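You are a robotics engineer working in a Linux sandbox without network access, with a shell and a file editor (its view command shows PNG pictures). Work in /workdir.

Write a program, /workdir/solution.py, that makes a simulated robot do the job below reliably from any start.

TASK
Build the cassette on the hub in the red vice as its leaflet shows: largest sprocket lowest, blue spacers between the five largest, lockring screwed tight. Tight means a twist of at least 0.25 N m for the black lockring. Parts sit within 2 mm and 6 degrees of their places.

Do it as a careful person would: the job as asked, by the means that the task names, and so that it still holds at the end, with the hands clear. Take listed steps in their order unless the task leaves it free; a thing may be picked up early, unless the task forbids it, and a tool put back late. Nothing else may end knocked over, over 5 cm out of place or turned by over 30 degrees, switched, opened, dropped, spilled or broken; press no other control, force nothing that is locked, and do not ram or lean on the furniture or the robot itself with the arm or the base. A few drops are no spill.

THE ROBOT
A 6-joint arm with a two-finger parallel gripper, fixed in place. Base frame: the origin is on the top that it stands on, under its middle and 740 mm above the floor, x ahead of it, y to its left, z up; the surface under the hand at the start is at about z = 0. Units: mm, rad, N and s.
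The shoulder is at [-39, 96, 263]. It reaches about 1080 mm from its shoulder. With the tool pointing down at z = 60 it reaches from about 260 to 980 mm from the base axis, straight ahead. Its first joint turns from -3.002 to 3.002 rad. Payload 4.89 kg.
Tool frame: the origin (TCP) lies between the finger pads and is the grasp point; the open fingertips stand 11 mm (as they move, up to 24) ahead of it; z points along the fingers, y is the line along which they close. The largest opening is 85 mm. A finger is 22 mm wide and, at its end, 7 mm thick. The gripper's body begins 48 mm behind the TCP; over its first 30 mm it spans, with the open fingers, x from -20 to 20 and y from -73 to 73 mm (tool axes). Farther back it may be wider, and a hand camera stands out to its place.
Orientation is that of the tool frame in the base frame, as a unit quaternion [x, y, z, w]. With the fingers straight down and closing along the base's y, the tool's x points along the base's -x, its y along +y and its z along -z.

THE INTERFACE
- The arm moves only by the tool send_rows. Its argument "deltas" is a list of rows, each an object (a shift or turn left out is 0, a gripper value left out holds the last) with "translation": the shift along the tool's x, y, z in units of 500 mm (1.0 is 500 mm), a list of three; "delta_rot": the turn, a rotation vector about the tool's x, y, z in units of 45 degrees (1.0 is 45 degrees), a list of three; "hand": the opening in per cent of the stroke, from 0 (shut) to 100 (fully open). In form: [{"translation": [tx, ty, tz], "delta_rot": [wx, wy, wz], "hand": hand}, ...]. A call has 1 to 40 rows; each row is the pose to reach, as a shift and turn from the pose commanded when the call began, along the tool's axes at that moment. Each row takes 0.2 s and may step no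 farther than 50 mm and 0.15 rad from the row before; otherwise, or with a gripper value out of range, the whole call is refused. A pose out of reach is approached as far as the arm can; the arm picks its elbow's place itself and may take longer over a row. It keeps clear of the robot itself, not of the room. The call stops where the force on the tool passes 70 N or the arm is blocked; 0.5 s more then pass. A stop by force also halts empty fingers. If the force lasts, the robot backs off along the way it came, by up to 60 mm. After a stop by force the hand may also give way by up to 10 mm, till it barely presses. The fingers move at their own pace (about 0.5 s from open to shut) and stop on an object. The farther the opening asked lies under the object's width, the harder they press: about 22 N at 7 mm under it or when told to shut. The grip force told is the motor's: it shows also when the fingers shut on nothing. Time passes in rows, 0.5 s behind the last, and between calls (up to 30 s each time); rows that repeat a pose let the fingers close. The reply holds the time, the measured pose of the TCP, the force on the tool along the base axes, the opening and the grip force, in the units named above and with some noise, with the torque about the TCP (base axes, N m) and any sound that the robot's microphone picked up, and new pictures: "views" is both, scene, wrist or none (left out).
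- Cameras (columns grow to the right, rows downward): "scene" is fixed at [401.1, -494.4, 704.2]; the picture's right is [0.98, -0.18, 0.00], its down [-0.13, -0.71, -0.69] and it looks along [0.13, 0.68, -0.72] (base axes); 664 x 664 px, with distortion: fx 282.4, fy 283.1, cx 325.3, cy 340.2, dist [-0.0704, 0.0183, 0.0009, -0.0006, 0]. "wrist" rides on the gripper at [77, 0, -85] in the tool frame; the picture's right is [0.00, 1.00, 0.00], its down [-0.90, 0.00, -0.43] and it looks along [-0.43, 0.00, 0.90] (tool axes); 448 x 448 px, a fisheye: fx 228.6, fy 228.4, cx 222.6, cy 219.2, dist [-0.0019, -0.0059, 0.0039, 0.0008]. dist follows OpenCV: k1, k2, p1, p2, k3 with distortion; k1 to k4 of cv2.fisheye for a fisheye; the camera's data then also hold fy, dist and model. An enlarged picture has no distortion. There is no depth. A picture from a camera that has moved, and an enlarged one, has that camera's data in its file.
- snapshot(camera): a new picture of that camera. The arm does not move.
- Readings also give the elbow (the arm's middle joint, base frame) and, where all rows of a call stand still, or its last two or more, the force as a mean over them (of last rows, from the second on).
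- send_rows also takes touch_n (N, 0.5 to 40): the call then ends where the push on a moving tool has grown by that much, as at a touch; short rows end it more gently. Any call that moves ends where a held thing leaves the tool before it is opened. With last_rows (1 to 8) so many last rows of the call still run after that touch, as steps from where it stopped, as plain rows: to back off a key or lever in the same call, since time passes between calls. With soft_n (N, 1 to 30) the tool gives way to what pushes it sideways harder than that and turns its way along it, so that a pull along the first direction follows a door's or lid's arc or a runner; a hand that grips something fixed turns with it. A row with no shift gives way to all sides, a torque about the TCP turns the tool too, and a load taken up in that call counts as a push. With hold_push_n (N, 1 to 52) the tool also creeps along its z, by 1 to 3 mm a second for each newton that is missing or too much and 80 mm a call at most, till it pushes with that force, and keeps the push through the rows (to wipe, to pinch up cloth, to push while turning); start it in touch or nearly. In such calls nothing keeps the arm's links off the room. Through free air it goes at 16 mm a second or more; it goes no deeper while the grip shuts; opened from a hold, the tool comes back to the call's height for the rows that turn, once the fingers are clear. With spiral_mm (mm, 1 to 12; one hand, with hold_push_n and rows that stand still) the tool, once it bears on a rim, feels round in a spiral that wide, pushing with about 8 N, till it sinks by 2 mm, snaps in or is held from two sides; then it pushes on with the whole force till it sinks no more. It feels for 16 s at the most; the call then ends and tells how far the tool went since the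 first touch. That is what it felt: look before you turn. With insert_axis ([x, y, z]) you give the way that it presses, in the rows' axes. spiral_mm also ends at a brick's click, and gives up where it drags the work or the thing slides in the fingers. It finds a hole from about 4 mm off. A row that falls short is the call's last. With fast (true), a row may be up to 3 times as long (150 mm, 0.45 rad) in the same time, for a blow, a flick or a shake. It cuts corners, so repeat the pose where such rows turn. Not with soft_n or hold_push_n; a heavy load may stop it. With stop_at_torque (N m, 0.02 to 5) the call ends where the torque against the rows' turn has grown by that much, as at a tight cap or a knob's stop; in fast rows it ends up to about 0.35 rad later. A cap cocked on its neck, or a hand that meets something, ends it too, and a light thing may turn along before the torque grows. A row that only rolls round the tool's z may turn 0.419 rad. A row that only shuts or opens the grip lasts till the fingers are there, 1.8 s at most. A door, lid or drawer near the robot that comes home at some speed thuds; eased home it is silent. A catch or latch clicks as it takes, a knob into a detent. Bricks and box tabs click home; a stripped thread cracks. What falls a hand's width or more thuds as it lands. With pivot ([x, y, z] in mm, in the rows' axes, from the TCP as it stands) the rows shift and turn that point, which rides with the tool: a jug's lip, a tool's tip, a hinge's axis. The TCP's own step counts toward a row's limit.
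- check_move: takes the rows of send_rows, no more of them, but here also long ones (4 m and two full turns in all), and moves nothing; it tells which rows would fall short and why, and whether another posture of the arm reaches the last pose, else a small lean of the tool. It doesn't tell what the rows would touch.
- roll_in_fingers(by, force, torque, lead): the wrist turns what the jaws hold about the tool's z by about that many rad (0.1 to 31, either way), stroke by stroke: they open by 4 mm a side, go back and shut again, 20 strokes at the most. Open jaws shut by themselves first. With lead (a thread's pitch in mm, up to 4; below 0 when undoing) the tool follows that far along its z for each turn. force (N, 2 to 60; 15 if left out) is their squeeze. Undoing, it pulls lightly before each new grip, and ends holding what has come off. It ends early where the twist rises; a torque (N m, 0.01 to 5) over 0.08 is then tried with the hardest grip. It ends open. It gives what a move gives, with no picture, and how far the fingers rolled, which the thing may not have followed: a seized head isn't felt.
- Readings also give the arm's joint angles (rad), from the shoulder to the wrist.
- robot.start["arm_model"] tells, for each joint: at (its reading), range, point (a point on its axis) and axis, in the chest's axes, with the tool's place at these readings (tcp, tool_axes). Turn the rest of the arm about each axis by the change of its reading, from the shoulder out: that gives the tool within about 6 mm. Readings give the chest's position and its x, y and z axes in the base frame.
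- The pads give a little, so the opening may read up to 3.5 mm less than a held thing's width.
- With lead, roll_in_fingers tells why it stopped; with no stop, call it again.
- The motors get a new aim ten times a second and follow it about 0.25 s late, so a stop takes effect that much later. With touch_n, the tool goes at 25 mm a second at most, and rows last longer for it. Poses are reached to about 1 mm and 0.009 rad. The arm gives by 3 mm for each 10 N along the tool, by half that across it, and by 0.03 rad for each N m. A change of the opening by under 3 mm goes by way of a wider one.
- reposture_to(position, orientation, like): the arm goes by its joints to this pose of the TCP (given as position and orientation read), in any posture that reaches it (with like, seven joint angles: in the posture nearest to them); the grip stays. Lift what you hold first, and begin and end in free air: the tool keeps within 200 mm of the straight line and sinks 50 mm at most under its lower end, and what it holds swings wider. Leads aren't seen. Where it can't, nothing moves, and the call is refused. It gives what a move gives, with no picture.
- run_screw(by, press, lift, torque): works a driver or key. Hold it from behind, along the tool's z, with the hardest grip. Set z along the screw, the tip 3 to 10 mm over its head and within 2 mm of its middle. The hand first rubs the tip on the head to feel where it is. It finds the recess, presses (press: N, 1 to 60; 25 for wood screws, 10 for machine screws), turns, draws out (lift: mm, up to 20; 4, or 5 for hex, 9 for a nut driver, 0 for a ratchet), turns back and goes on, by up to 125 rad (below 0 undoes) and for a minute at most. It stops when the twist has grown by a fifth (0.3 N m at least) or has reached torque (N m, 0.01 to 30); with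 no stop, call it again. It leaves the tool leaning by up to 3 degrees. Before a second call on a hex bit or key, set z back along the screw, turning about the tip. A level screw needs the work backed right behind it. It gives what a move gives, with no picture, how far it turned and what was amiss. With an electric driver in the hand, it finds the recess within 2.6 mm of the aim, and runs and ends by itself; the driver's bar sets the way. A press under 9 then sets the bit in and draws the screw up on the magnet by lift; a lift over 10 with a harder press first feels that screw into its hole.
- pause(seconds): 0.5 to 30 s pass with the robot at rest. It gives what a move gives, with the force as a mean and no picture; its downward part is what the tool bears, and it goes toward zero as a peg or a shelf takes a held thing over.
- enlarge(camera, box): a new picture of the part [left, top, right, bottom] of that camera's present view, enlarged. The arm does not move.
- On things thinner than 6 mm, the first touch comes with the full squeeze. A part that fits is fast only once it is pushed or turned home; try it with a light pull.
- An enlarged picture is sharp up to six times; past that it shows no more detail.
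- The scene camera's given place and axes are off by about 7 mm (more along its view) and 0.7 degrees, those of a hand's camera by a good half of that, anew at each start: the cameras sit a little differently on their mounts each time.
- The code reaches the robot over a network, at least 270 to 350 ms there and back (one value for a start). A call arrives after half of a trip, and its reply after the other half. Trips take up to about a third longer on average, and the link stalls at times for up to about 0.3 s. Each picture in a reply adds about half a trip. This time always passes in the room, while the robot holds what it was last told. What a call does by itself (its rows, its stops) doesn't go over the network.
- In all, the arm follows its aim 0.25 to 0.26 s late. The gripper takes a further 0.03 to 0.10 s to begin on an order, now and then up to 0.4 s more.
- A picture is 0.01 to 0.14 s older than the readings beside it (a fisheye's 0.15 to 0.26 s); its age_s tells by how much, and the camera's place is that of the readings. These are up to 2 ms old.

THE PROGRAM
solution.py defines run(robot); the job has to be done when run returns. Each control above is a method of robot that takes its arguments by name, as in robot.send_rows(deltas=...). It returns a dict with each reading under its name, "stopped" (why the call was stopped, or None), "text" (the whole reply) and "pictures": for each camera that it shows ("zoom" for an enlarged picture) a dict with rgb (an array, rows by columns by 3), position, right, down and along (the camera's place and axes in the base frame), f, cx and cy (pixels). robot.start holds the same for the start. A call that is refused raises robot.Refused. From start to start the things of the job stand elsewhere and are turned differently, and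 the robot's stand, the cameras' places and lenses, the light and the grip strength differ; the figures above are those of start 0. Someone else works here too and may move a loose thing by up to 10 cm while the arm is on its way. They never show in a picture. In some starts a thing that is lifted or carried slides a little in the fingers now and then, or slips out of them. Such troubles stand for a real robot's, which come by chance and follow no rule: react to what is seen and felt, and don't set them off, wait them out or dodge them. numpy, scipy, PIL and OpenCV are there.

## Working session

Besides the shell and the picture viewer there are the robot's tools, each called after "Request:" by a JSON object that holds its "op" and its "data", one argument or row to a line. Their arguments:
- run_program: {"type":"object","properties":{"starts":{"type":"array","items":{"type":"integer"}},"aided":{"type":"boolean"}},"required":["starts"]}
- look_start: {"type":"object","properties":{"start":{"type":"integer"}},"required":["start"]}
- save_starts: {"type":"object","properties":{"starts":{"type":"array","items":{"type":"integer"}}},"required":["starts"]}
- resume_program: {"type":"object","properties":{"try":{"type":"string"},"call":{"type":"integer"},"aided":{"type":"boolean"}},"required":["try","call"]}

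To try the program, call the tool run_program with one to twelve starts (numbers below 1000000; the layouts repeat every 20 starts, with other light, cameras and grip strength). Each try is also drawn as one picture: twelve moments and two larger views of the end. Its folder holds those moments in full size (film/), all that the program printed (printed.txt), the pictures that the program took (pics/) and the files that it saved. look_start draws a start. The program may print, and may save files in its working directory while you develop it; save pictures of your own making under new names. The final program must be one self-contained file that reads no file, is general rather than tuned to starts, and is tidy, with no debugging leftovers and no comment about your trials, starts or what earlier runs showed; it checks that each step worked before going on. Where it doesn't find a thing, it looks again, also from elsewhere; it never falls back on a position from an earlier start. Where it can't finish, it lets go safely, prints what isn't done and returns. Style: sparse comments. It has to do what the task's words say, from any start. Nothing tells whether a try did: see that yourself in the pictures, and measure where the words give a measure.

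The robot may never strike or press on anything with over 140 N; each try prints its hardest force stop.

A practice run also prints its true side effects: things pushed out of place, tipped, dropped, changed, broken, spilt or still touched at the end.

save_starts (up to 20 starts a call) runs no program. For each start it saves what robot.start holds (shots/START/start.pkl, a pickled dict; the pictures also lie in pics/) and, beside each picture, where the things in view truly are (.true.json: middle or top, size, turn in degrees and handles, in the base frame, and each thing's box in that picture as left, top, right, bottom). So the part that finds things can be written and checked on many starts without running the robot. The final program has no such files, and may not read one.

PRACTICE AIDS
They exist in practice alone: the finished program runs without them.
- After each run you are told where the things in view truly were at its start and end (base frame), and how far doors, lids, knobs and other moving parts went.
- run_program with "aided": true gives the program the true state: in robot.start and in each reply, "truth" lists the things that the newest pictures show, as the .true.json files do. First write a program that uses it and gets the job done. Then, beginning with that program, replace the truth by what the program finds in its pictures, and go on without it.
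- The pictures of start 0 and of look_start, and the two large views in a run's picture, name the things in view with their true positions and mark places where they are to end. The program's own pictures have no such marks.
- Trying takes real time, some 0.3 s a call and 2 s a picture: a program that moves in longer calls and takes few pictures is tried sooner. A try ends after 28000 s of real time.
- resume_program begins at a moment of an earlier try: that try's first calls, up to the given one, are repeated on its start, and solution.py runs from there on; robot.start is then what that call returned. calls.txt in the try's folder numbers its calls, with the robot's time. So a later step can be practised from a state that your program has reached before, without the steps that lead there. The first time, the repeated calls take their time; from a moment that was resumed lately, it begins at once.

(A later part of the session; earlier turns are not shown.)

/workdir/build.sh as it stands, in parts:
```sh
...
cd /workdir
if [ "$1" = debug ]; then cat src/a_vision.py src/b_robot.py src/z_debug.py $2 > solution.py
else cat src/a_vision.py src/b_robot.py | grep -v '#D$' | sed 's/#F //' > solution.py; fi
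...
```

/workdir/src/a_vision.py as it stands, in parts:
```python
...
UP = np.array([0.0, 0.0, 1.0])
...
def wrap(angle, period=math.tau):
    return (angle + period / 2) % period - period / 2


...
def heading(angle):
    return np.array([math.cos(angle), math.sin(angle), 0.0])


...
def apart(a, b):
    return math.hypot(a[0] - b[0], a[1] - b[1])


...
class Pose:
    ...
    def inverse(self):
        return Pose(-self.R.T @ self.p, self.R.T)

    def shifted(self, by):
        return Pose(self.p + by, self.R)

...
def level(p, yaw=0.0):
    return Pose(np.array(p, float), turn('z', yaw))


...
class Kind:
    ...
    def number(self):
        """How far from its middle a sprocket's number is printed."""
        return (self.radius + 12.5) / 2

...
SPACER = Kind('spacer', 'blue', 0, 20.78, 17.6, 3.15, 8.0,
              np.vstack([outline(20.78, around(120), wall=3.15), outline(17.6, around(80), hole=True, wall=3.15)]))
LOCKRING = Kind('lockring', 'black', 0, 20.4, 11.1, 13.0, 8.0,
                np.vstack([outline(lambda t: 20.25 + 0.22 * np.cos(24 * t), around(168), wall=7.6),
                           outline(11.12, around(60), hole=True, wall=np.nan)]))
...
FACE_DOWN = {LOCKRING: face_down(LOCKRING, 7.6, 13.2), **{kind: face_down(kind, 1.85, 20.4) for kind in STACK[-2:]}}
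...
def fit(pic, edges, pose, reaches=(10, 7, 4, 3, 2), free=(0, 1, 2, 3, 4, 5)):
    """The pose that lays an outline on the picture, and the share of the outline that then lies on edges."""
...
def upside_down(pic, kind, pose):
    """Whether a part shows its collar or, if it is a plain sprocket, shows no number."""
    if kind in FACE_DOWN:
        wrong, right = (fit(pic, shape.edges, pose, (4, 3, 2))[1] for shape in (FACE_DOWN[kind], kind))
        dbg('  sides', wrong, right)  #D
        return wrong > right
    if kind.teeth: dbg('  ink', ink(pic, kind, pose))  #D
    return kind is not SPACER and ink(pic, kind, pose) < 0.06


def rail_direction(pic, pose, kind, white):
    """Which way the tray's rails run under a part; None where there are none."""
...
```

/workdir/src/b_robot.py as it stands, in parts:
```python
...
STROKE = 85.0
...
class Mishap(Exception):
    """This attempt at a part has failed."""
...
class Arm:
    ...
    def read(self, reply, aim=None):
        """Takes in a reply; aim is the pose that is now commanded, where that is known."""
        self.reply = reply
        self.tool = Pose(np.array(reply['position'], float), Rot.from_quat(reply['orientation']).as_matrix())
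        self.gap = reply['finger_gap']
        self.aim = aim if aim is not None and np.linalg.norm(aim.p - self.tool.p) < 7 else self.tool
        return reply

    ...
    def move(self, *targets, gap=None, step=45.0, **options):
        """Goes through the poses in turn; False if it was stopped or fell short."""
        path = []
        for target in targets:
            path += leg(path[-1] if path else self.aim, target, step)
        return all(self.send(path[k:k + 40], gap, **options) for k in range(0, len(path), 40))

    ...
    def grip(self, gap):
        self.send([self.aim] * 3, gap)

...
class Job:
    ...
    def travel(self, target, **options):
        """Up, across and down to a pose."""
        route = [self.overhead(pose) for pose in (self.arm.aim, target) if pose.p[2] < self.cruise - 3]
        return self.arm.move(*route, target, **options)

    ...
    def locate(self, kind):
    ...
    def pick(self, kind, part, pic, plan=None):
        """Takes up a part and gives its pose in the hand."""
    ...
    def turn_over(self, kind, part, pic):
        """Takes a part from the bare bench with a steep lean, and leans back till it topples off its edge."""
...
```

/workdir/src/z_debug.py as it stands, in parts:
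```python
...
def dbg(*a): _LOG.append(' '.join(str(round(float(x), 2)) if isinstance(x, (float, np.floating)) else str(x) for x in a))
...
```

View /workdir/tmp/a.png

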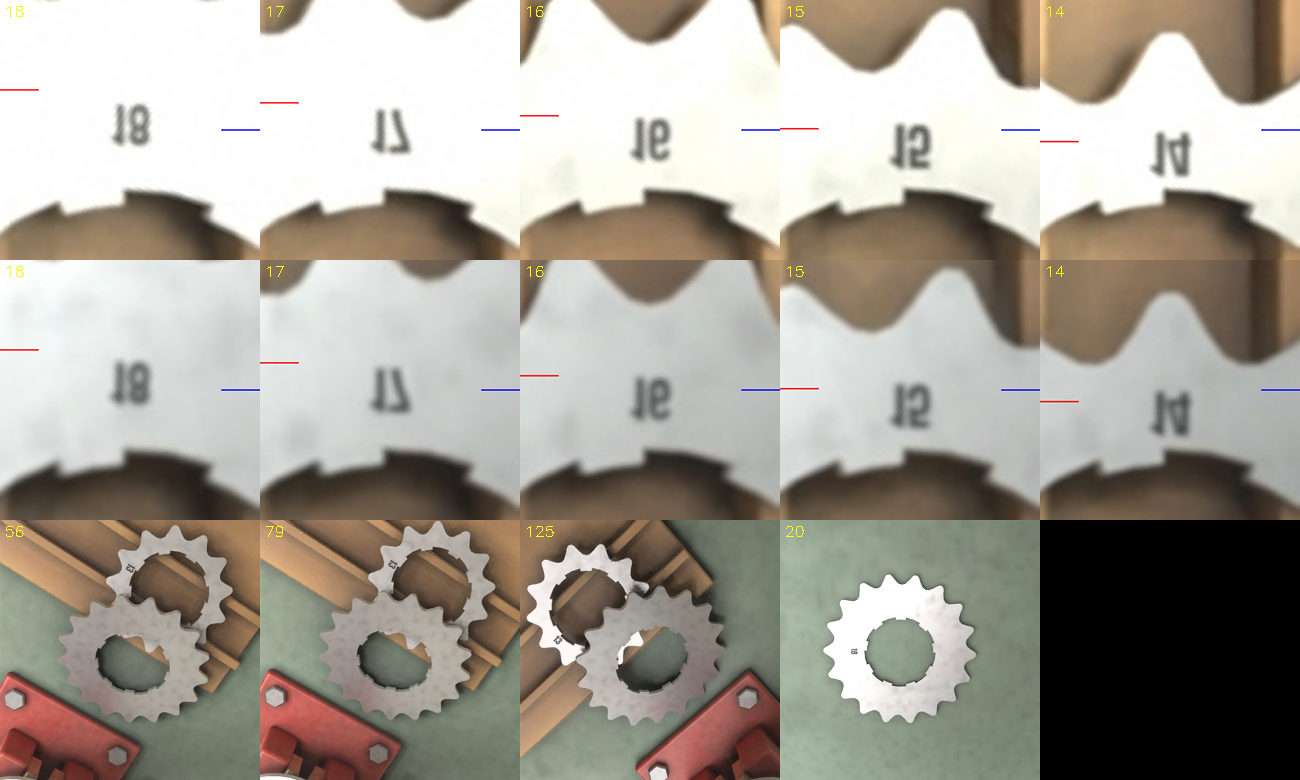

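```bash
cd /workdir && python3 - <<'E'
a=open('src/a_vision.py').read()
def rep(x,y):
    global a
    assert a.count(x)==1,x
    a=a.replace(x,y)
rep("return (self.radius + 12.5) / 2","return 12.5 + 0.55 * self.teeth")
rep('''        wrong, right = (fit(pic, shape.edges, pose, (4, 3, 2))[1] for shape in (FACE_DOWN[kind], kind))
        dbg('  sides', wrong, right)  #D
        return wrong > right
''','''        collar = FACE_DOWN[kind].edges[len(kind.edges):]
        share = max(fit(pic, collar, pose.shifted(z * pose.normal), (3, 2), (0, 1, 2))[1] for z in (-1, 0, 1))
        dbg('  collar', 0, share)  #D
        return share > 0.6
''')
rep("< 0.06\n","< 0.1\n")
open('src/a_vision.py','w').write(a)
E
./build.sh debug; sed -i 's/print(.least margin.*/print("most collar",sorted((r[7][1],r[0],r[1],r[2],r[5]) for r in ok if len(r[7])==2)[-12:])/' tmp/sides.py; time python3 tmp/sides.py 037 036 030 029 033 028 024 | cut -c1-700 | sed 's/np.float64//'
```

```text
('037_start0', 26, '18', True, True, 3, (0.1), ['0.02'], 0.017978597432374954)
('037_start0', 27, '18', True, True, 3, (0.1), ['0.02'], 0.01963123120367527)
('037_start1', 17, 'lo', True, True, 9, (2.2), ['0', '0.74'], 0)
('037_start1', 18, 'lo', True, True, 5, (2.4), ['0', '0.66'], 0)
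('037_start1', 24, '12', True, True, 3, (0.2), ['0', '0.9'], 0.02757997252047062)
('037_start1', 25, '12', True, True, 3, (0.5), ['0', '0.88'], 0.05513998121023178)
('037_start12', 17, 'lo', True, True, 9, (2.0), ['0', '0.73'], 0)
('037_start12', 18, 'lo', True, True, 6, (4.4), ['0', '0.7'], 0)
('037_start12', 24, '12', True, True, 3, (0.4), ['0', '0.89'], 0.02815469354391098)
('037_start12', 25, '12', True, True, 3, (0.4), ['0', '0.87'], 0.06933675706386566)
('037_start12', 31, '18', True, True, 3, (0.1), ['0.02'], 0.019260309636592865)
('037_start12', 32, '18', True, True, 3, (0.1), ['0.02'], 0.015481997281312943)
('037_start16', 17, 'lo', True, True, 9, (2.6), ['0', '0.89'], 0)
('037_start16', 18, 'lo', True, True, 5, (3.8), ['0', '0.77'], 0)
('037_start16', 23, '12', True, True, 3, (0.4), ['0', '0.88'], 0.03140956163406372)
('037_start16', 24, '12', True, True, 3, (0.2), ['0', '0.85'], 0.07511234283447266)
('037_start16', 29, '18', True, True, 3, (0.1), ['0.02'], 0.021229786798357964)
('037_start16', 30, '18', True, True, 3, (0.1), ['0.01'], 0.006512029096484184)
('037_start3', 17, 'lo', True, True, 9, (1.7), ['0', '0.75'], 0)
('037_start3', 18, 'lo', True, True, 8, (4.1), ['0', '0.65'], 0)
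('037_start3', 24, '12', True, True, 2, (0.2), ['0', '0.91'], 0.029445596039295197)
('037_start3', 25, '12', True, True, 2, (0.4), ['0', '0.9'], 0.024388324469327927)
('037_start5', 17, 'lo', True, True, 8, (2.0), ['0', '0.75'], 0)
('037_start5', 18, 'lo', True, True, 7, (4.5), ['0', '0.68'], 0)
('037_start5', 30, '18', True, True, 3, (0.1), ['0.02'], 0.018065117299556732)
('037_start5', 31, '18', True, True, 3, (0.1), ['0.01'], 0.012844592332839966)
('036_start6', 129, 'lo', True, True, 9, (1.4), ['0', '0.72'], 0)
('036_start6', 139, 'lo', False, True, 157, (1.6), ['0', '0.88'], 0)
('030_start1004', 58, '14', False, None, 145, '13.1', [], 0)
('029_start123', 44, '17', False, True, 17, (22.6), ['0.02'], 0.024545986205339432)
('029_start123', 56, '17', False, True, 17, (22.6), ['0.02'], 0.02112453617155552)
('029_start123', 68, '17', False, True, 16, (22.5), ['0.02'], 0.020277544856071472)
('029_start123', 79, '17', False, True, 17, (22.5), ['0.02'], 0.0196834784001112)
('029_start123', 89, '17', False, True, 17, (21.2), ['0.03'], 0.027597570791840553)
('029_start123', 96, '17', False, True, 17, (22.6), ['0.02'], 0.018662914633750916)
('029_start123', 108, '17', False, True, 17, (22.7), ['0.02'], 0.022757649421691895)
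('029_start123', 119, '17', False, None, 17, '21.1', [], 0)
('029_start123', 125, '17', False, True, 17, (22.6), ['0.02'], 0.02063155174255371)
('029_start134', 30, '18', False, None, 146, '18.1', [], 0)
('024_start123', 49, '16', False, None, 151, '44.9', [], 0)
('024_start123', 90, '14', False, None, 147, '16.2', [], 0)
343 right way up
least ink [(0.291, '036_start12', 32, '17', 14), (0.298, '024_start126', 39, '17', 125), (0.304, '036_start6', 32, '17', 16), (0.32, '036_start16', 32, '17', 13), (0.328, '036_start19', 32, '17', 14), (0.33, '036_start16', 75, '15', 15), (0.333, '024_start121', 65, '15', 135), (0.335, '024_start123', 18, '18', 120)]
most collar [('0.22', '033_start3010', 63, '12', 20), ('0.22', '033_start3013', 63, '12', 21), ('0.22', '033_start3052', 109, '12', 21), ('0.22', '036_start16', 138, '12', 17), ('0.22', '037_start16', 19, '12', 21), ('0.23', '024_start123', 117, '12', 150), ('0.23', '029_start134', 159, '12', 11), ('0.23', '029_start134', 165, '12', 11), ('0.23', '029_start134', 171, '12', 11), ('0.23', '029_start134', 183, '12', 12), ('0.23', '030_start1008', 63, '12', 21), ('0.23', '033_start3012', 63, '12', 20)]
real	2m40.372s
user	5m3.431s
sys	0m2.156s
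```

```bash
cd /workdir && sed -i 's/return share > 0.6/return share > 0.45/; s/dbg(.  collar., 0, share)/dbg("  collar", share)/' src/a_vision.py && cat > tmp/x7.py <<'E'

# dev only: turn parts over or lay them off their rails, to practise the recovery
_put_on = Job.put_on
_DONE = {}
def _put_on2(self, kind, part, pic):
    global upside_down
    n, arm = len(self.built), self.arm
    if n in _DONE or kind is SPACER: return _put_on(self, kind, part, pic)
    _DONE[n] = True
    rng = np.random.default_rng(int(self.hub.p[0] * 1e4) + 977 * n)
    mode = rng.choice(['none', 'none', 'none', 'flip', 'flipback', 'flipoff', 'off'])
    if kind is LOCKRING: mode = rng.choice(['flip', 'flipback'])
    dbg('SABOTAGE', mode)
    if mode == 'none': return _put_on(self, kind, part, pic)
    rails = rail_direction(pic, part, kind, self.white) if kind.teeth else None
    by = np.zeros(3)
    if mode.endswith('off') and rails is not None:
        across = heading(rails + math.pi / 2) * rng.choice([-1, 1])
        if across @ (part.p - self.hub.p) < 0 and apart(part.p, self.hub.p) < 130: across = -across
        by = rng.uniform(13, kind.radius + 6) * across
        if apart(part.p + by, arm.foot) < 290: by = -by
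    now, shape = (part, pic), kind
    if mode != 'off':
        real, shapes = upside_down, dict(FACE_DOWN)
        upside_down = lambda *a: True
        FACE_DOWN.clear()
        try: self.turn_over(kind, part, pic)
        finally:
            upside_down = real
            FACE_DOWN.update(shapes)
        if mode == 'flip':
            self.seen = [s for s in self.seen if s[1] < 1]
            raise Mishap('it slipped out (sabotage)')
        now, shape = self.locate(kind), FACE_DOWN.get(kind, kind)
    held = self.pick(shape, *now)
    yaw = (arm.tool * held).yaw + (0 if rails is None else wrap(rails - arm.tool.yaw, math.pi))
    pose = level(part.p + by + (shape.height - kind.height) * UP, yaw) * held.inverse()
    self.travel(pose.shifted(12 * UP))
    arm.move(pose.shifted(3 * UP), step=2, touch_n=3)
    arm.grip(min(kind.width + 8, STROKE))
    arm.move(arm.aim.shifted(10 * UP))
    raise Mishap('it slipped out (sabotage)')
Job.put_on = _put_on2
E
./build.sh debug tmp/x7.py; cat dev/sab.sh
```

```text
#!/bin/bash
cd /workdir
for d in runs/$1_*; do echo "## $d $(tail -1 $d/printed.txt | cut -c1-60)"; grep -E "SABOTAGE|MISHAP|pressed|inspect" $d/log.txt | awk '/SABOTAGE/{printf " | %s:",$2;next} /MISHAP/{if($0!~/slipped/)printf " <%s>",$3" "$4" "$5;next} /pressed/{printf " P%s",$2;next} /inspect/{gsub(/\[pic.*/,""); if($NF>0.58 && $(NF-1)>4) printf " (%s t%s)",substr($2,1,2),$(NF-1)}'; echo; done
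```

Request:
{"op": "run_program", "data": {
  "starts": [0,2,4,5,9,11,14,17]
}}

```text
start 0: the program ran to its end; ended at 1882 s after 856 calls; force stops 0; side effects: none; picture: runs/038_start0/film.png
truly, at the start (base frame, mm): eighteen-tooth sprocket middle [396.0, 68.0, 15.0], turned -13.0 degrees; sprocket spacer middle [789.0, 268.0, 15.0], turned -3.0 degrees; seventeen-tooth sprocket middle [420.0, 170.0, 15.0], turned -13.0 degrees; sprocket spacer middle [866.0, 119.0, 15.0], turned -3.0 degrees; sixteen-tooth sprocket middle [444.0, 270.0, 15.0], turned -13.0 degrees; sprocket spacer middle [870.0, 194.0, 15.0], turned -3.0 degrees; fifteen-tooth sprocket middle [493.0, 45.0, 15.0], turned -13.0 degrees; sprocket spacer middle [874.0, 268.0, 15.0], turned -3.0 degrees; fourteen-tooth sprocket middle [517.0, 147.0, 15.0], turned -13.0 degrees; thirteen-tooth sprocket middle [541.0, 247.0, 16.0], turned -13.0 degrees; twelve-tooth sprocket middle [781.0, 133.0, 16.0], turned -3.0 degrees; black lockring middle [755.0, 385.0, 7.0], turned 18.0 degrees; leaflet middle [75.0, 542.0, 133.0], turned 0.0 degrees; ball ring middle [280.0, 348.0, 8.0], turned 0.0 degrees; leaflet middle [551.0, 533.0, 133.0], turned 1.0 degrees; large ball cage middle [185.0, 383.0, 3.0], turned 0.0 degrees
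truly, at the end (base frame, mm): eighteen-tooth sprocket middle [650.0, 258.0, 119.0], turned -1.0 degrees; seventeen-tooth sprocket middle [650.0, 257.0, 124.0], turned -1.0 degrees; sixteen-tooth sprocket middle [650.0, 258.0, 129.0], turned 0.0 degrees; fifteen-tooth sprocket middle [650.0, 257.0, 134.0], turned 0.0 degrees; fourteen-tooth sprocket middle [650.0, 257.0, 139.0], turned 0.0 degrees; thirteen-tooth sprocket middle [650.0, 257.0, 142.0], turned -1.0 degrees; twelve-tooth sprocket middle [650.0, 258.0, 147.0], turned 0.0 degrees; black lockring middle [650.0, 258.0, 150.0], turned -82.0 degrees; spacer rest middle [827.0, 196.0, 7.0], turned -3.0 degrees; sprocket rest middle [469.0, 159.0, 7.0], turned -13.0 degrees; leaflet middle [551.0, 533.0, 133.0], turned 1.0 degrees; valve core box middle [985.0, 173.0, 12.0], turned -5.0 degrees; gear ring middle [280.0, 258.0, 15.0], turned 0.0 degrees; ball ring middle [280.0, 348.0, 8.0], turned 0.0 degrees; planet cage middle [280.0, 168.0, 14.0], turned 0.0 degrees; puncture kit middle [990.0, 73.0, 11.0], turned 86.0 degrees
Trying the spacer again: it is not seated.
Trying the 16-tooth sprocket again: the fingers did not get hold of it.
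Trying the 16-tooth sprocket again: it has moved.
Trying the 16-tooth sprocket again: it lay upside down.
Trying the 16-tooth sprocket again: the fingers did not get hold of it.
Trying the 14-tooth sprocket again: it slipped out (sabotage).
Trying the 13-tooth sprocket again: it has moved.
Trying the 13-tooth sprocket again: the fingers did not get hold of it.
Trying the 13-tooth sprocket again: the fingers did not get hold of it.
Trying the 13-tooth sprocket again: the fingers did not get hold of it.
Trying the 13-tooth sprocket again: the fingers did not get hold of it.
Trying the 13-tooth sprocket again: the fingers did not get hold of it.
Trying the 13-tooth sprocket again: it has moved.
Trying the 12-tooth sprocket again: it slipped out (sabotage).
Trying the 12-tooth sprocket again: it slipped out.
Trying the 12-tooth sprocket again: it lay upside down.
Trying the lockring again: it slipped out (sabotage).
Trying the lockring again: it has moved.
Trying the lockring again: it lay upside down.
The cassette is built and its lockring is tight.

start 2: the program ran to its end; ended at 869 s after 385 calls; force stops 0; side effects: none; picture: runs/038_start2/film.png
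truly, at the start (base frame, mm): eighteen-tooth sprocket middle [249.0, 405.0, 15.0], turned 45.0 degrees; sprocket spacer middle [383.0, 676.0, 15.0], turned 18.0 degrees; seventeen-tooth sprocket middle [174.0, 479.0, 15.0], turned 45.0 degrees; sprocket spacer middle [509.0, 565.0, 15.0], turned 18.0 degrees; sixteen-tooth sprocket middle [101.0, 551.0, 15.0], turned 45.0 degrees; sprocket spacer middle [486.0, 636.0, 15.0], turned 18.0 degrees; fifteen-tooth sprocket middle [319.0, 476.0, 15.0], turned 45.0 degrees; sprocket spacer middle [462.0, 707.0, 15.0], turned 18.0 degrees; fourteen-tooth sprocket middle [245.0, 550.0, 15.0], turned 45.0 degrees; thirteen-tooth sprocket middle [171.0, 622.0, 16.0], turned 45.0 degrees; twelve-tooth sprocket middle [425.0, 547.0, 16.0], turned 18.0 degrees; black lockring middle [324.0, 764.0, 7.0], turned 107.0 degrees; sprocket rest middle [210.0, 514.0, 7.0], turned 45.0 degrees; spacer rest middle [445.0, 623.0, 7.0], turned 18.0 degrees; gear ring middle [15.0, 380.0, 15.0], turned 45.0 degrees; planet cage middle [79.0, 316.0, 14.0], turned 45.0 degrees
truly, at the end (base frame, mm): eighteen-tooth sprocket middle [277.0, 642.0, 119.0], turned 45.0 degrees; seventeen-tooth sprocket middle [277.0, 642.0, 124.0], turned 44.0 degrees; sixteen-tooth sprocket middle [277.0, 642.0, 129.0], turned 45.0 degrees; fifteen-tooth sprocket middle [277.0, 642.0, 134.0], turned 45.0 degrees; fourteen-tooth sprocket middle [277.0, 642.0, 139.0], turned 46.0 degrees; thirteen-tooth sprocket middle [276.0, 642.0, 142.0], turned 44.0 degrees; twelve-tooth sprocket middle [277.0, 642.0, 147.0], turned 45.0 degrees; black lockring middle [277.0, 642.0, 150.0], turned -19.0 degrees; sprocket rest middle [210.0, 514.0, 7.0], turned 45.0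 degrees; spacer rest middle [445.0, 623.0, 7.0], turned 18.0 degrees; leaflet middle [76.0, 842.0, 133.0], turned 45.0 degrees; valve core box middle [574.0, 819.0, 12.0], turned 40.0 degrees; gear ring middle [15.0, 380.0, 15.0], turned 45.0 degrees; ball ring middle [-49.0, 444.0, 8.0], turned 45.0 degrees; planet cage middle [79.0, 316.0, 14.0], turned 45.0 degrees; puncture kit middle [648.0, 751.0, 11.0], turned 131.0 degrees
Trying the 18-tooth sprocket again: it slipped out (sabotage).
Trying the lockring again: it slipped out (sabotage).
Trying the lockring again: it lay upside down.
The cassette is built and its lockring is tight.

start 4: the program ran to its end; ended at 728 s after 394 calls; force stops 0; side effects: none; picture: runs/038_start4/film.png
truly, at the start (base frame, mm): eighteen-tooth sprocket middle [318.0, 403.0, 15.0], turned 67.0 degrees; sprocket spacer middle [382.0, 718.0, 15.0], turned 23.0 degrees; seventeen-tooth sprocket middle [222.0, 445.0, 15.0], turned 67.0 degrees; sprocket spacer middle [516.0, 618.0, 15.0], turned 23.0 degrees; sixteen-tooth sprocket middle [127.0, 485.0, 15.0], turned 67.0 degrees; sprocket spacer middle [487.0, 687.0, 15.0], turned 23.0 degrees; fifteen-tooth sprocket middle [357.0, 495.0, 15.0], turned 67.0 degrees; sprocket spacer middle [458.0, 756.0, 15.0], turned 23.0 degrees; fourteen-tooth sprocket middle [261.0, 537.0, 15.0], turned 67.0 degrees; thirteen-tooth sprocket middle [166.0, 577.0, 16.0], turned 67.0 degrees; twelve-tooth sprocket middle [434.0, 594.0, 16.0], turned 23.0 degrees; black lockring middle [315.0, 822.0, 7.0], turned -50.0 degrees
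truly, at the end (base frame, mm): eighteen-tooth sprocket middle [277.0, 642.0, 119.0], turned 45.0 degrees; seventeen-tooth sprocket middle [277.0, 642.0, 124.0], turned 45.0 degrees; sixteen-tooth sprocket middle [276.0, 642.0, 129.0], turned 45.0 degrees; fifteen-tooth sprocket middle [277.0, 642.0, 133.0], turned 45.0 degrees; fourteen-tooth sprocket middle [276.0, 642.0, 138.0], turned 46.0 degrees; thirteen-tooth sprocket middle [535.0, 457.0, 3.0], turned 23.0 degrees; twelve-tooth sprocket middle [434.0, 594.0, 16.0], turned 23.0 degrees; black lockring middle [315.0, 822.0, 7.0], turned -50.0 degrees; spacer rest middle [448.0, 670.0, 7.0], turned 23.0 degrees; chain box middle [729.0, 656.0, 14.0], turned 138.0 degrees; sprocket rest middle [241.0, 491.0, 7.0], turned 67.0 degrees; puncture kit middle [648.0, 752.0, 11.0], turned 131.0 degrees; valve core box middle [573.0, 819.0, 12.0], turned 40.0 degrees; inner tube box middle [786.0, 727.0, 21.0], turned 133.0 degrees; brake pad box middle [697.0, 822.0, 15.0], turned 136.0 degrees
Trying the 13-tooth sprocket again: it slipped out.
Trying the 13-tooth sprocket again: the fingers did not get hold of it.
Trying the 13-tooth sprocket again: the fingers did not get hold of it.
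Trying the 13-tooth sprocket again: it slipped out.
Trying the 13-tooth sprocket again: the fingers did not get hold of it.
Trying the 13-tooth sprocket again: it has moved.
Trying the 13-tooth sprocket again: the fingers did not get hold of it.
Trying the 13-tooth sprocket again: the fingers did not get hold of it.
Trying the 13-tooth sprocket again: the fingers did not get hold of it.
Trying the 13-tooth sprocket again: it lay upside down.
Stopped: the 13-tooth sprocket could not be fitted. Not fitted: 13-tooth sprocket, 12-tooth sprocket, lockring

start 5: the program ran to its end; ended at 1556 s after 730 calls; force stops 0; side effects: none; picture: runs/038_start5/film.png
truly, at the start (base frame, mm): eighteen-tooth sprocket middle [338.0, 154.0, 15.0], turned -2.0 degrees; sprocket spacer middle [727.0, 274.0, 15.0], turned -35.0 degrees; seventeen-tooth sprocket middle [342.0, 259.0, 15.0], turned -2.0 degrees; sprocket spacer middle [714.0, 106.0, 15.0], turned -35.0 degrees; sixteen-tooth sprocket middle [345.0, 362.0, 15.0], turned -2.0 degrees; sprocket spacer middle [757.0, 168.0, 15.0], turned -35.0 degrees; fifteen-tooth sprocket middle [438.0, 151.0, 15.0], turned -2.0 degrees; sprocket spacer middle [800.0, 229.0, 15.0], turned -35.0 degrees; fourteen-tooth sprocket middle [441.0, 256.0, 15.0], turned -2.0 degrees; thirteen-tooth sprocket middle [445.0, 359.0, 16.0], turned -2.0 degrees; twelve-tooth sprocket middle [650.0, 163.0, 16.0], turned -35.0 degrees; black lockring middle [685.0, 399.0, 7.0], turned 33.0 degrees
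truly, at the end (base frame, mm): eighteen-tooth sprocket middle [550.0, 258.0, 119.0], turned -2.0 degrees; seventeen-tooth sprocket middle [550.0, 258.0, 124.0], turned 0.0 degrees; sixteen-tooth sprocket middle [550.0, 258.0, 129.0], turned 0.0 degrees; fifteen-tooth sprocket middle [550.0, 258.0, 133.0], turned 0.0 degrees; fourteen-tooth sprocket middle [550.0, 258.0, 138.0], turned 1.0 degrees; thirteen-tooth sprocket middle [583.0, -20.0, 3.0], turned 140.0 degrees; twelve-tooth sprocket middle [650.0, 163.0, 16.0], turned -35.0 degrees; black lockring middle [685.0, 399.0, 7.0], turned 33.0 degrees; spacer rest middle [722.0, 192.0, 7.0], turned -35.0 degrees; chain box middle [880.0, -52.0, 14.0], turned 93.0 degrees; sprocket rest middle [392.0, 258.0, 7.0], turned -2.0 degrees; puncture kit middle [890.0, 73.0, 11.0], turned 86.0 degrees; valve core box middle [885.0, 173.0, 12.0], turned -5.0 degrees; inner tube box middle [970.0, -42.0, 21.0], turned 88.0 degrees
Trying the 18-tooth sprocket again: it slipped out (sabotage).
Trying the 18-tooth sprocket again: it lay upside down.
Trying the 17-tooth sprocket again: it slipped out (sabotage).
Trying the 17-tooth sprocket again: it lay upside down.
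Trying the 16-tooth sprocket again: it slipped out.
Trying the 13-tooth sprocket again: it slipped out (sabotage).
Trying the 13-tooth sprocket again: it slipped out.
Trying the 13-tooth sprocket again: the fingers did not get hold of it.
Trying the 13-tooth sprocket again: it slipped out.
Trying the 13-tooth sprocket again: the fingers did not get hold of it.
Trying the 13-tooth sprocket again: the fingers did not get hold of it.
Trying the 13-tooth sprocket again: it slipped out.
Trying the 13-tooth sprocket again: it slipped out.
Trying the 13-tooth sprocket again: it slipped out.
Trying the 13-tooth sprocket again: it slipped out.
Stopped: the 13-tooth sprocket could not be fitted. Not fitted: 13-tooth sprocket, 12-tooth sprocket, lockring

start 9: the program ran to its end; ended at 1022 s after 451 calls; force stops 0; side effects: none; picture: runs/038_start9/film.png
truly, at the start (base frame, mm): eighteen-tooth sprocket middle [278.0, 225.0, 15.0], turned -23.0 degrees; sprocket spacer middle [670.0, 267.0, 15.0], turned 9.0 degrees; seventeen-tooth sprocket middle [319.0, 322.0, 15.0], turned -23.0 degrees; sprocket spacer middle [776.0, 137.0, 15.0], turned 9.0 degrees; sixteen-tooth sprocket middle [359.0, 417.0, 15.0], turned -23.0 degrees; sprocket spacer middle [764.0, 211.0, 15.0], turned 9.0 degrees; fifteen-tooth sprocket middle [370.0, 186.0, 15.0], turned -23.0 degrees; sprocket spacer middle [753.0, 285.0, 15.0], turned 9.0 degrees; fourteen-tooth sprocket middle [411.0, 283.0, 15.0], turned -23.0 degrees; thirteen-tooth sprocket middle [451.0, 377.0, 16.0], turned -23.0 degrees; twelve-tooth sprocket middle [690.0, 134.0, 16.0], turned 9.0 degrees; black lockring middle [688.0, 447.0, 7.0], turned 16.0 degrees
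truly, at the end (base frame, mm): eighteen-tooth sprocket middle [550.0, 308.0, 119.0], turned 0.0 degrees; seventeen-tooth sprocket middle [550.0, 308.0, 124.0], turned -1.0 degrees; sixteen-tooth sprocket middle [550.0, 308.0, 129.0], turned 0.0 degrees; fifteen-tooth sprocket middle [556.0, 81.0, 1.0], turned 52.0 degrees; sprocket spacer middle [753.0, 285.0, 15.0], turned 9.0 degrees; fourteen-tooth sprocket middle [411.0, 283.0, 15.0], turned -23.0 degrees; thirteen-tooth sprocket middle [451.0, 377.0, 16.0], turned -23.0 degrees; twelve-tooth sprocket middle [690.0, 134.0, 16.0], turned 9.0 degrees; black lockring middle [688.0, 447.0, 7.0], turned 16.0 degrees; spacer rest middle [722.0, 204.0, 7.0], turned 9.0 degrees; sprocket rest middle [365.0, 302.0, 7.0], turned -23.0 degrees; chain box middle [880.0, -2.0, 14.0], turned 93.0 degrees; puncture kit middle [890.0, 123.0, 11.0], turned 86.0 degrees; planet cage middle [180.0, 218.0, 14.0], turned 0.0 degrees
Trying the 18-tooth sprocket again: it slipped out (sabotage).
Trying the 16-tooth sprocket again: it slipped out.
Trying the 15-tooth sprocket again: it slipped out (sabotage).
Trying the 15-tooth sprocket again: the fingers did not get hold of it.
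Trying the 15-tooth sprocket again: it slipped out.
Trying the 15-tooth sprocket again: it slipped out.
Trying the 15-tooth sprocket again: it slipped out.
Trying the 15-tooth sprocket again: the fingers did not get hold of it.
Trying the 15-tooth sprocket again: it slipped out.
Trying the 15-tooth sprocket again: it slipped out.
Trying the 15-tooth sprocket again: the fingers did not get hold of it.
Trying the 15-tooth sprocket again: it slipped out.
Stopped: the 15-tooth sprocket could not be fitted. Not fitted: 15-tooth sprocket, spacer, 14-tooth sprocket, 13-tooth sprocket, 12-tooth sprocket, lockring

start 11: the program ran to its end; ended at 1594 s after 779 calls; force stops 0; side effects: none; picture: runs/038_start11/film.png
truly, at the start (base frame, mm): eighteen-tooth sprocket middle [349.0, 146.0, 15.0], turned 3.0 degrees; sprocket spacer middle [780.0, 269.0, 16.0], turned -35.0 degrees; seventeen-tooth sprocket middle [343.0, 251.0, 15.0], turned 3.0 degrees; sprocket spacer middle [768.0, 102.0, 16.0], turned -35.0 degrees; sixteen-tooth sprocket middle [337.0, 354.0, 15.0], turned 3.0 degrees; sprocket spacer middle [811.0, 163.0, 16.0], turned -35.0 degrees; fifteen-tooth sprocket middle [449.0, 152.0, 15.0], turned 3.0 degrees; sprocket spacer middle [853.0, 225.0, 16.0], turned -35.0 degrees; fourteen-tooth sprocket middle [443.0, 256.0, 15.0], turned 3.0 degrees; thirteen-tooth sprocket middle [437.0, 359.0, 16.0], turned 3.0 degrees; twelve-tooth sprocket middle [704.0, 158.0, 16.0], turned -35.0 degrees; black lockring middle [674.0, 383.0, 7.0], turned 162.0 degrees; leaflet middle [25.0, 542.0, 133.0], turned 0.0 degrees
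truly, at the end (base frame, mm): eighteen-tooth sprocket middle [600.0, 258.0, 119.0], turned -1.0 degrees; seventeen-tooth sprocket middle [600.0, 258.0, 124.0], turned -1.0 degrees; sixteen-tooth sprocket middle [600.0, 258.0, 129.0], turned -1.0 degrees; fifteen-tooth sprocket middle [600.0, 258.0, 134.0], turned 0.0 degrees; fourteen-tooth sprocket middle [600.0, 258.0, 139.0], turned 0.0 degrees; thirteen-tooth sprocket middle [600.0, 258.0, 142.0], turned 0.0 degrees; twelve-tooth sprocket middle [600.0, 257.0, 147.0], turned 0.0 degrees; black lockring middle [600.0, 258.0, 150.0], turned 69.0 degrees; spacer rest middle [775.0, 187.0, 7.0], turned -35.0 degrees; sprocket rest middle [393.0, 254.0, 7.0], turned 3.0 degrees; leaflet middle [604.0, 537.0, 133.0], turned 0.0 degrees; valve core box middle [935.0, 173.0, 12.0], turned -5.0 degrees; gear ring middle [230.0, 258.0, 15.0], turned 0.0 degrees; ball ring middle [230.0, 348.0, 8.0], turned 0.0 degrees; planet cage middle [230.0, 168.0, 14.0], turned 0.0 degrees; puncture kit middle [940.0, 73.0, 11.0], turned 86.0 degrees
Trying the 15-tooth sprocket again: it slipped out (sabotage).
Trying the 15-tooth sprocket again: it lay upside down.
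Trying the 14-tooth sprocket again: the fingers did not get hold of it.
Trying the 14-tooth sprocket again: it lay upside down.
Trying the 14-tooth sprocket again: it slipped out.
Trying the 13-tooth sprocket again: it slipped out (sabotage).
Trying the 13-tooth sprocket again: the fingers did not get hold of it.
Trying the 13-tooth sprocket again: the fingers did not get hold of it.
Trying the 13-tooth sprocket again: the fingers did not get hold of it.
Trying the 13-tooth sprocket again: the fingers did not get hold of it.
Trying the 13-tooth sprocket again: it lay upside down.
Trying the 12-tooth sprocket again: it slipped out (sabotage).
Trying the 12-tooth sprocket again: it has moved.
Trying the lockring again: it slipped out (sabotage).
Trying the lockring again: it lay upside down.
The cassette is built and its lockring is tight.

start 14: the program ran to its end; ended at 1094 s after 493 calls; force stops 0; side effects: none; picture: runs/038_start14/film.png
truly, at the start (base frame, mm): eighteen-tooth sprocket middle [355.0, 153.0, 15.0], turned -6.0 degrees; sprocket spacer middle [706.0, 296.0, 16.0], turned -21.0 degrees; seventeen-tooth sprocket middle [366.0, 258.0, 15.0], turned -6.0 degrees; sprocket spacer middle [734.0, 131.0, 16.0], turned -21.0 degrees; sixteen-tooth sprocket middle [376.0, 360.0, 15.0], turned -6.0 degrees; sprocket spacer middle [761.0, 201.0, 16.0], turned -21.0 degrees; fifteen-tooth sprocket middle [455.0, 144.0, 15.0], turned -6.0 degrees; sprocket spacer middle [787.0, 271.0, 16.0], turned -21.0 degrees; fourteen-tooth sprocket middle [465.0, 248.0, 15.0], turned -6.0 degrees; thirteen-tooth sprocket middle [475.0, 351.0, 16.0], turned -6.0 degrees; twelve-tooth sprocket middle [658.0, 170.0, 16.0], turned -21.0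 degrees; black lockring middle [623.0, 394.0, 7.0], turned -112.0 degrees; sprocket rest middle [416.0, 253.0, 7.0], turned -6.0 degrees; planet cage middle [229.0, 168.0, 14.0], turned 0.0 degrees
truly, at the end (base frame, mm): eighteen-tooth sprocket middle [599.0, 259.0, 119.0], turned 1.0 degrees; seventeen-tooth sprocket middle [598.0, 258.0, 124.0], turned 0.0 degrees; sixteen-tooth sprocket middle [599.0, 258.0, 129.0], turned 1.0 degrees; fifteen-tooth sprocket middle [599.0, 258.0, 134.0], turned 0.0 degrees; fourteen-tooth sprocket middle [599.0, 258.0, 139.0], turned 0.0 degrees; thirteen-tooth sprocket middle [599.0, 258.0, 142.0], turned 0.0 degrees; twelve-tooth sprocket middle [599.0, 258.0, 147.0], turned -1.0 degrees; black lockring middle [599.0, 258.0, 150.0], turned 123.0 degrees; spacer rest middle [721.0, 216.0, 7.0], turned -21.0 degrees; sprocket rest middle [416.0, 253.0, 7.0], turned -6.0 degrees; leaflet middle [615.0, 548.0, 133.0], turned 1.0 degrees; valve core box middle [934.0, 173.0, 12.0], turned -5.0 degrees; gear ring middle [229.0, 258.0, 15.0], turned 0.0 degrees; ball ring middle [229.0, 348.0, 8.0], turned 0.0 degrees; planet cage middle [229.0, 168.0, 14.0], turned 0.0 degrees; puncture kit middle [939.0, 73.0, 11.0], turned 86.0 degrees
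Trying the 18-tooth sprocket again: it slipped out (sabotage).
Trying the 18-tooth sprocket again: it lay upside down.
Trying the 16-tooth sprocket again: it slipped out (sabotage).
Trying the 14-tooth sprocket again: it slipped out (sabotage).
Trying the lockring again: it slipped out (sabotage).
Trying the lockring again: it lay upside down.
The cassette is built and its lockring is tight.

start 17: the program ran to its end; ended at 1074 s after 535 calls; force stops 0; side effects: none; picture: runs/038_start17/film.png
truly, at the start (base frame, mm): eighteen-tooth sprocket middle [393.0, 109.0, 15.0], turned 10.0 degrees; sprocket spacer middle [737.0, 225.0, 16.0], turned -19.0 degrees; seventeen-tooth sprocket middle [374.0, 213.0, 15.0], turned 10.0 degrees; sprocket spacer middle [770.0, 60.0, 16.0], turned -19.0 degrees; sixteen-tooth sprocket middle [356.0, 314.0, 15.0], turned 10.0 degrees; sprocket spacer middle [794.0, 131.0, 16.0], turned -19.0 degrees; fifteen-tooth sprocket middle [491.0, 127.0, 15.0], turned 10.0 degrees; sprocket spacer middle [819.0, 202.0, 16.0], turned -19.0 degrees; fourteen-tooth sprocket middle [473.0, 231.0, 15.0], turned 10.0 degrees; thirteen-tooth sprocket middle [454.0, 332.0, 16.0], turned 10.0 degrees; twelve-tooth sprocket middle [693.0, 98.0, 16.0], turned -19.0 degrees; black lockring middle [811.0, 368.0, 7.0], turned -30.0 degrees; ball ring middle [230.0, 348.0, 8.0], turned 0.0 degrees; gear ring middle [230.0, 258.0, 15.0], turned 0.0 degrees; leaflet middle [517.0, 543.0, 133.0], turned -1.0 degrees; large ball cage middle [135.0, 383.0, 3.0], turned 0.0 degrees
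truly, at the end (base frame, mm): eighteen-tooth sprocket middle [600.0, 258.0, 119.0], turned -1.0 degrees; seventeen-tooth sprocket middle [600.0, 258.0, 124.0], turned 0.0 degrees; sixteen-tooth sprocket middle [600.0, 258.0, 129.0], turned -1.0 degrees; fifteen-tooth sprocket middle [600.0, 258.0, 133.0], turned 0.0 degrees; fourteen-tooth sprocket middle [588.0, -45.0, 1.0], turned 131.0 degrees; thirteen-tooth sprocket middle [454.0, 331.0, 16.0], turned 10.0 degrees; twelve-tooth sprocket middle [693.0, 98.0, 16.0], turned -19.0 degrees; black lockring middle [811.0, 368.0, 7.0], turned -30.0 degrees; spacer rest middle [754.0, 145.0, 7.0], turned -19.0 degrees; sprocket rest middle [423.0, 221.0, 7.0], turned 10.0 degrees; chain box middle [930.0, -52.0, 14.0], turned 93.0 degrees; puncture kit middle [940.0, 73.0, 11.0], turned 86.0 degrees
Trying the 18-tooth sprocket again: it slipped out (sabotage).
Trying the 17-tooth sprocket again: it slipped out (sabotage).
Trying the 17-tooth sprocket again: it lay upside down.
Trying the 15-tooth sprocket again: it slipped out.
Trying the 14-tooth sprocket again: it slipped out (sabotage).
Trying the 14-tooth sprocket again: the fingers did not get hold of it.
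Trying the 14-tooth sprocket again: the fingers did not get hold of it.
Trying the 14-tooth sprocket again: it slipped out.
Trying the 14-tooth sprocket again: it slipped out.
Trying the 14-tooth sprocket again: the fingers did not get hold of it.
Trying the 14-tooth sprocket again: the fingers did not get hold of it.
Trying the 14-tooth sprocket again: it slipped out.
Trying the 14-tooth sprocket again: it lay upside down.
Trying the 14-tooth sprocket again: the fingers did not get hold of it.
Stopped: the 14-tooth sprocket could not be fitted. Not fitted: 14-tooth sprocket, 13-tooth sprocket, 12-tooth sprocket, lockring
```

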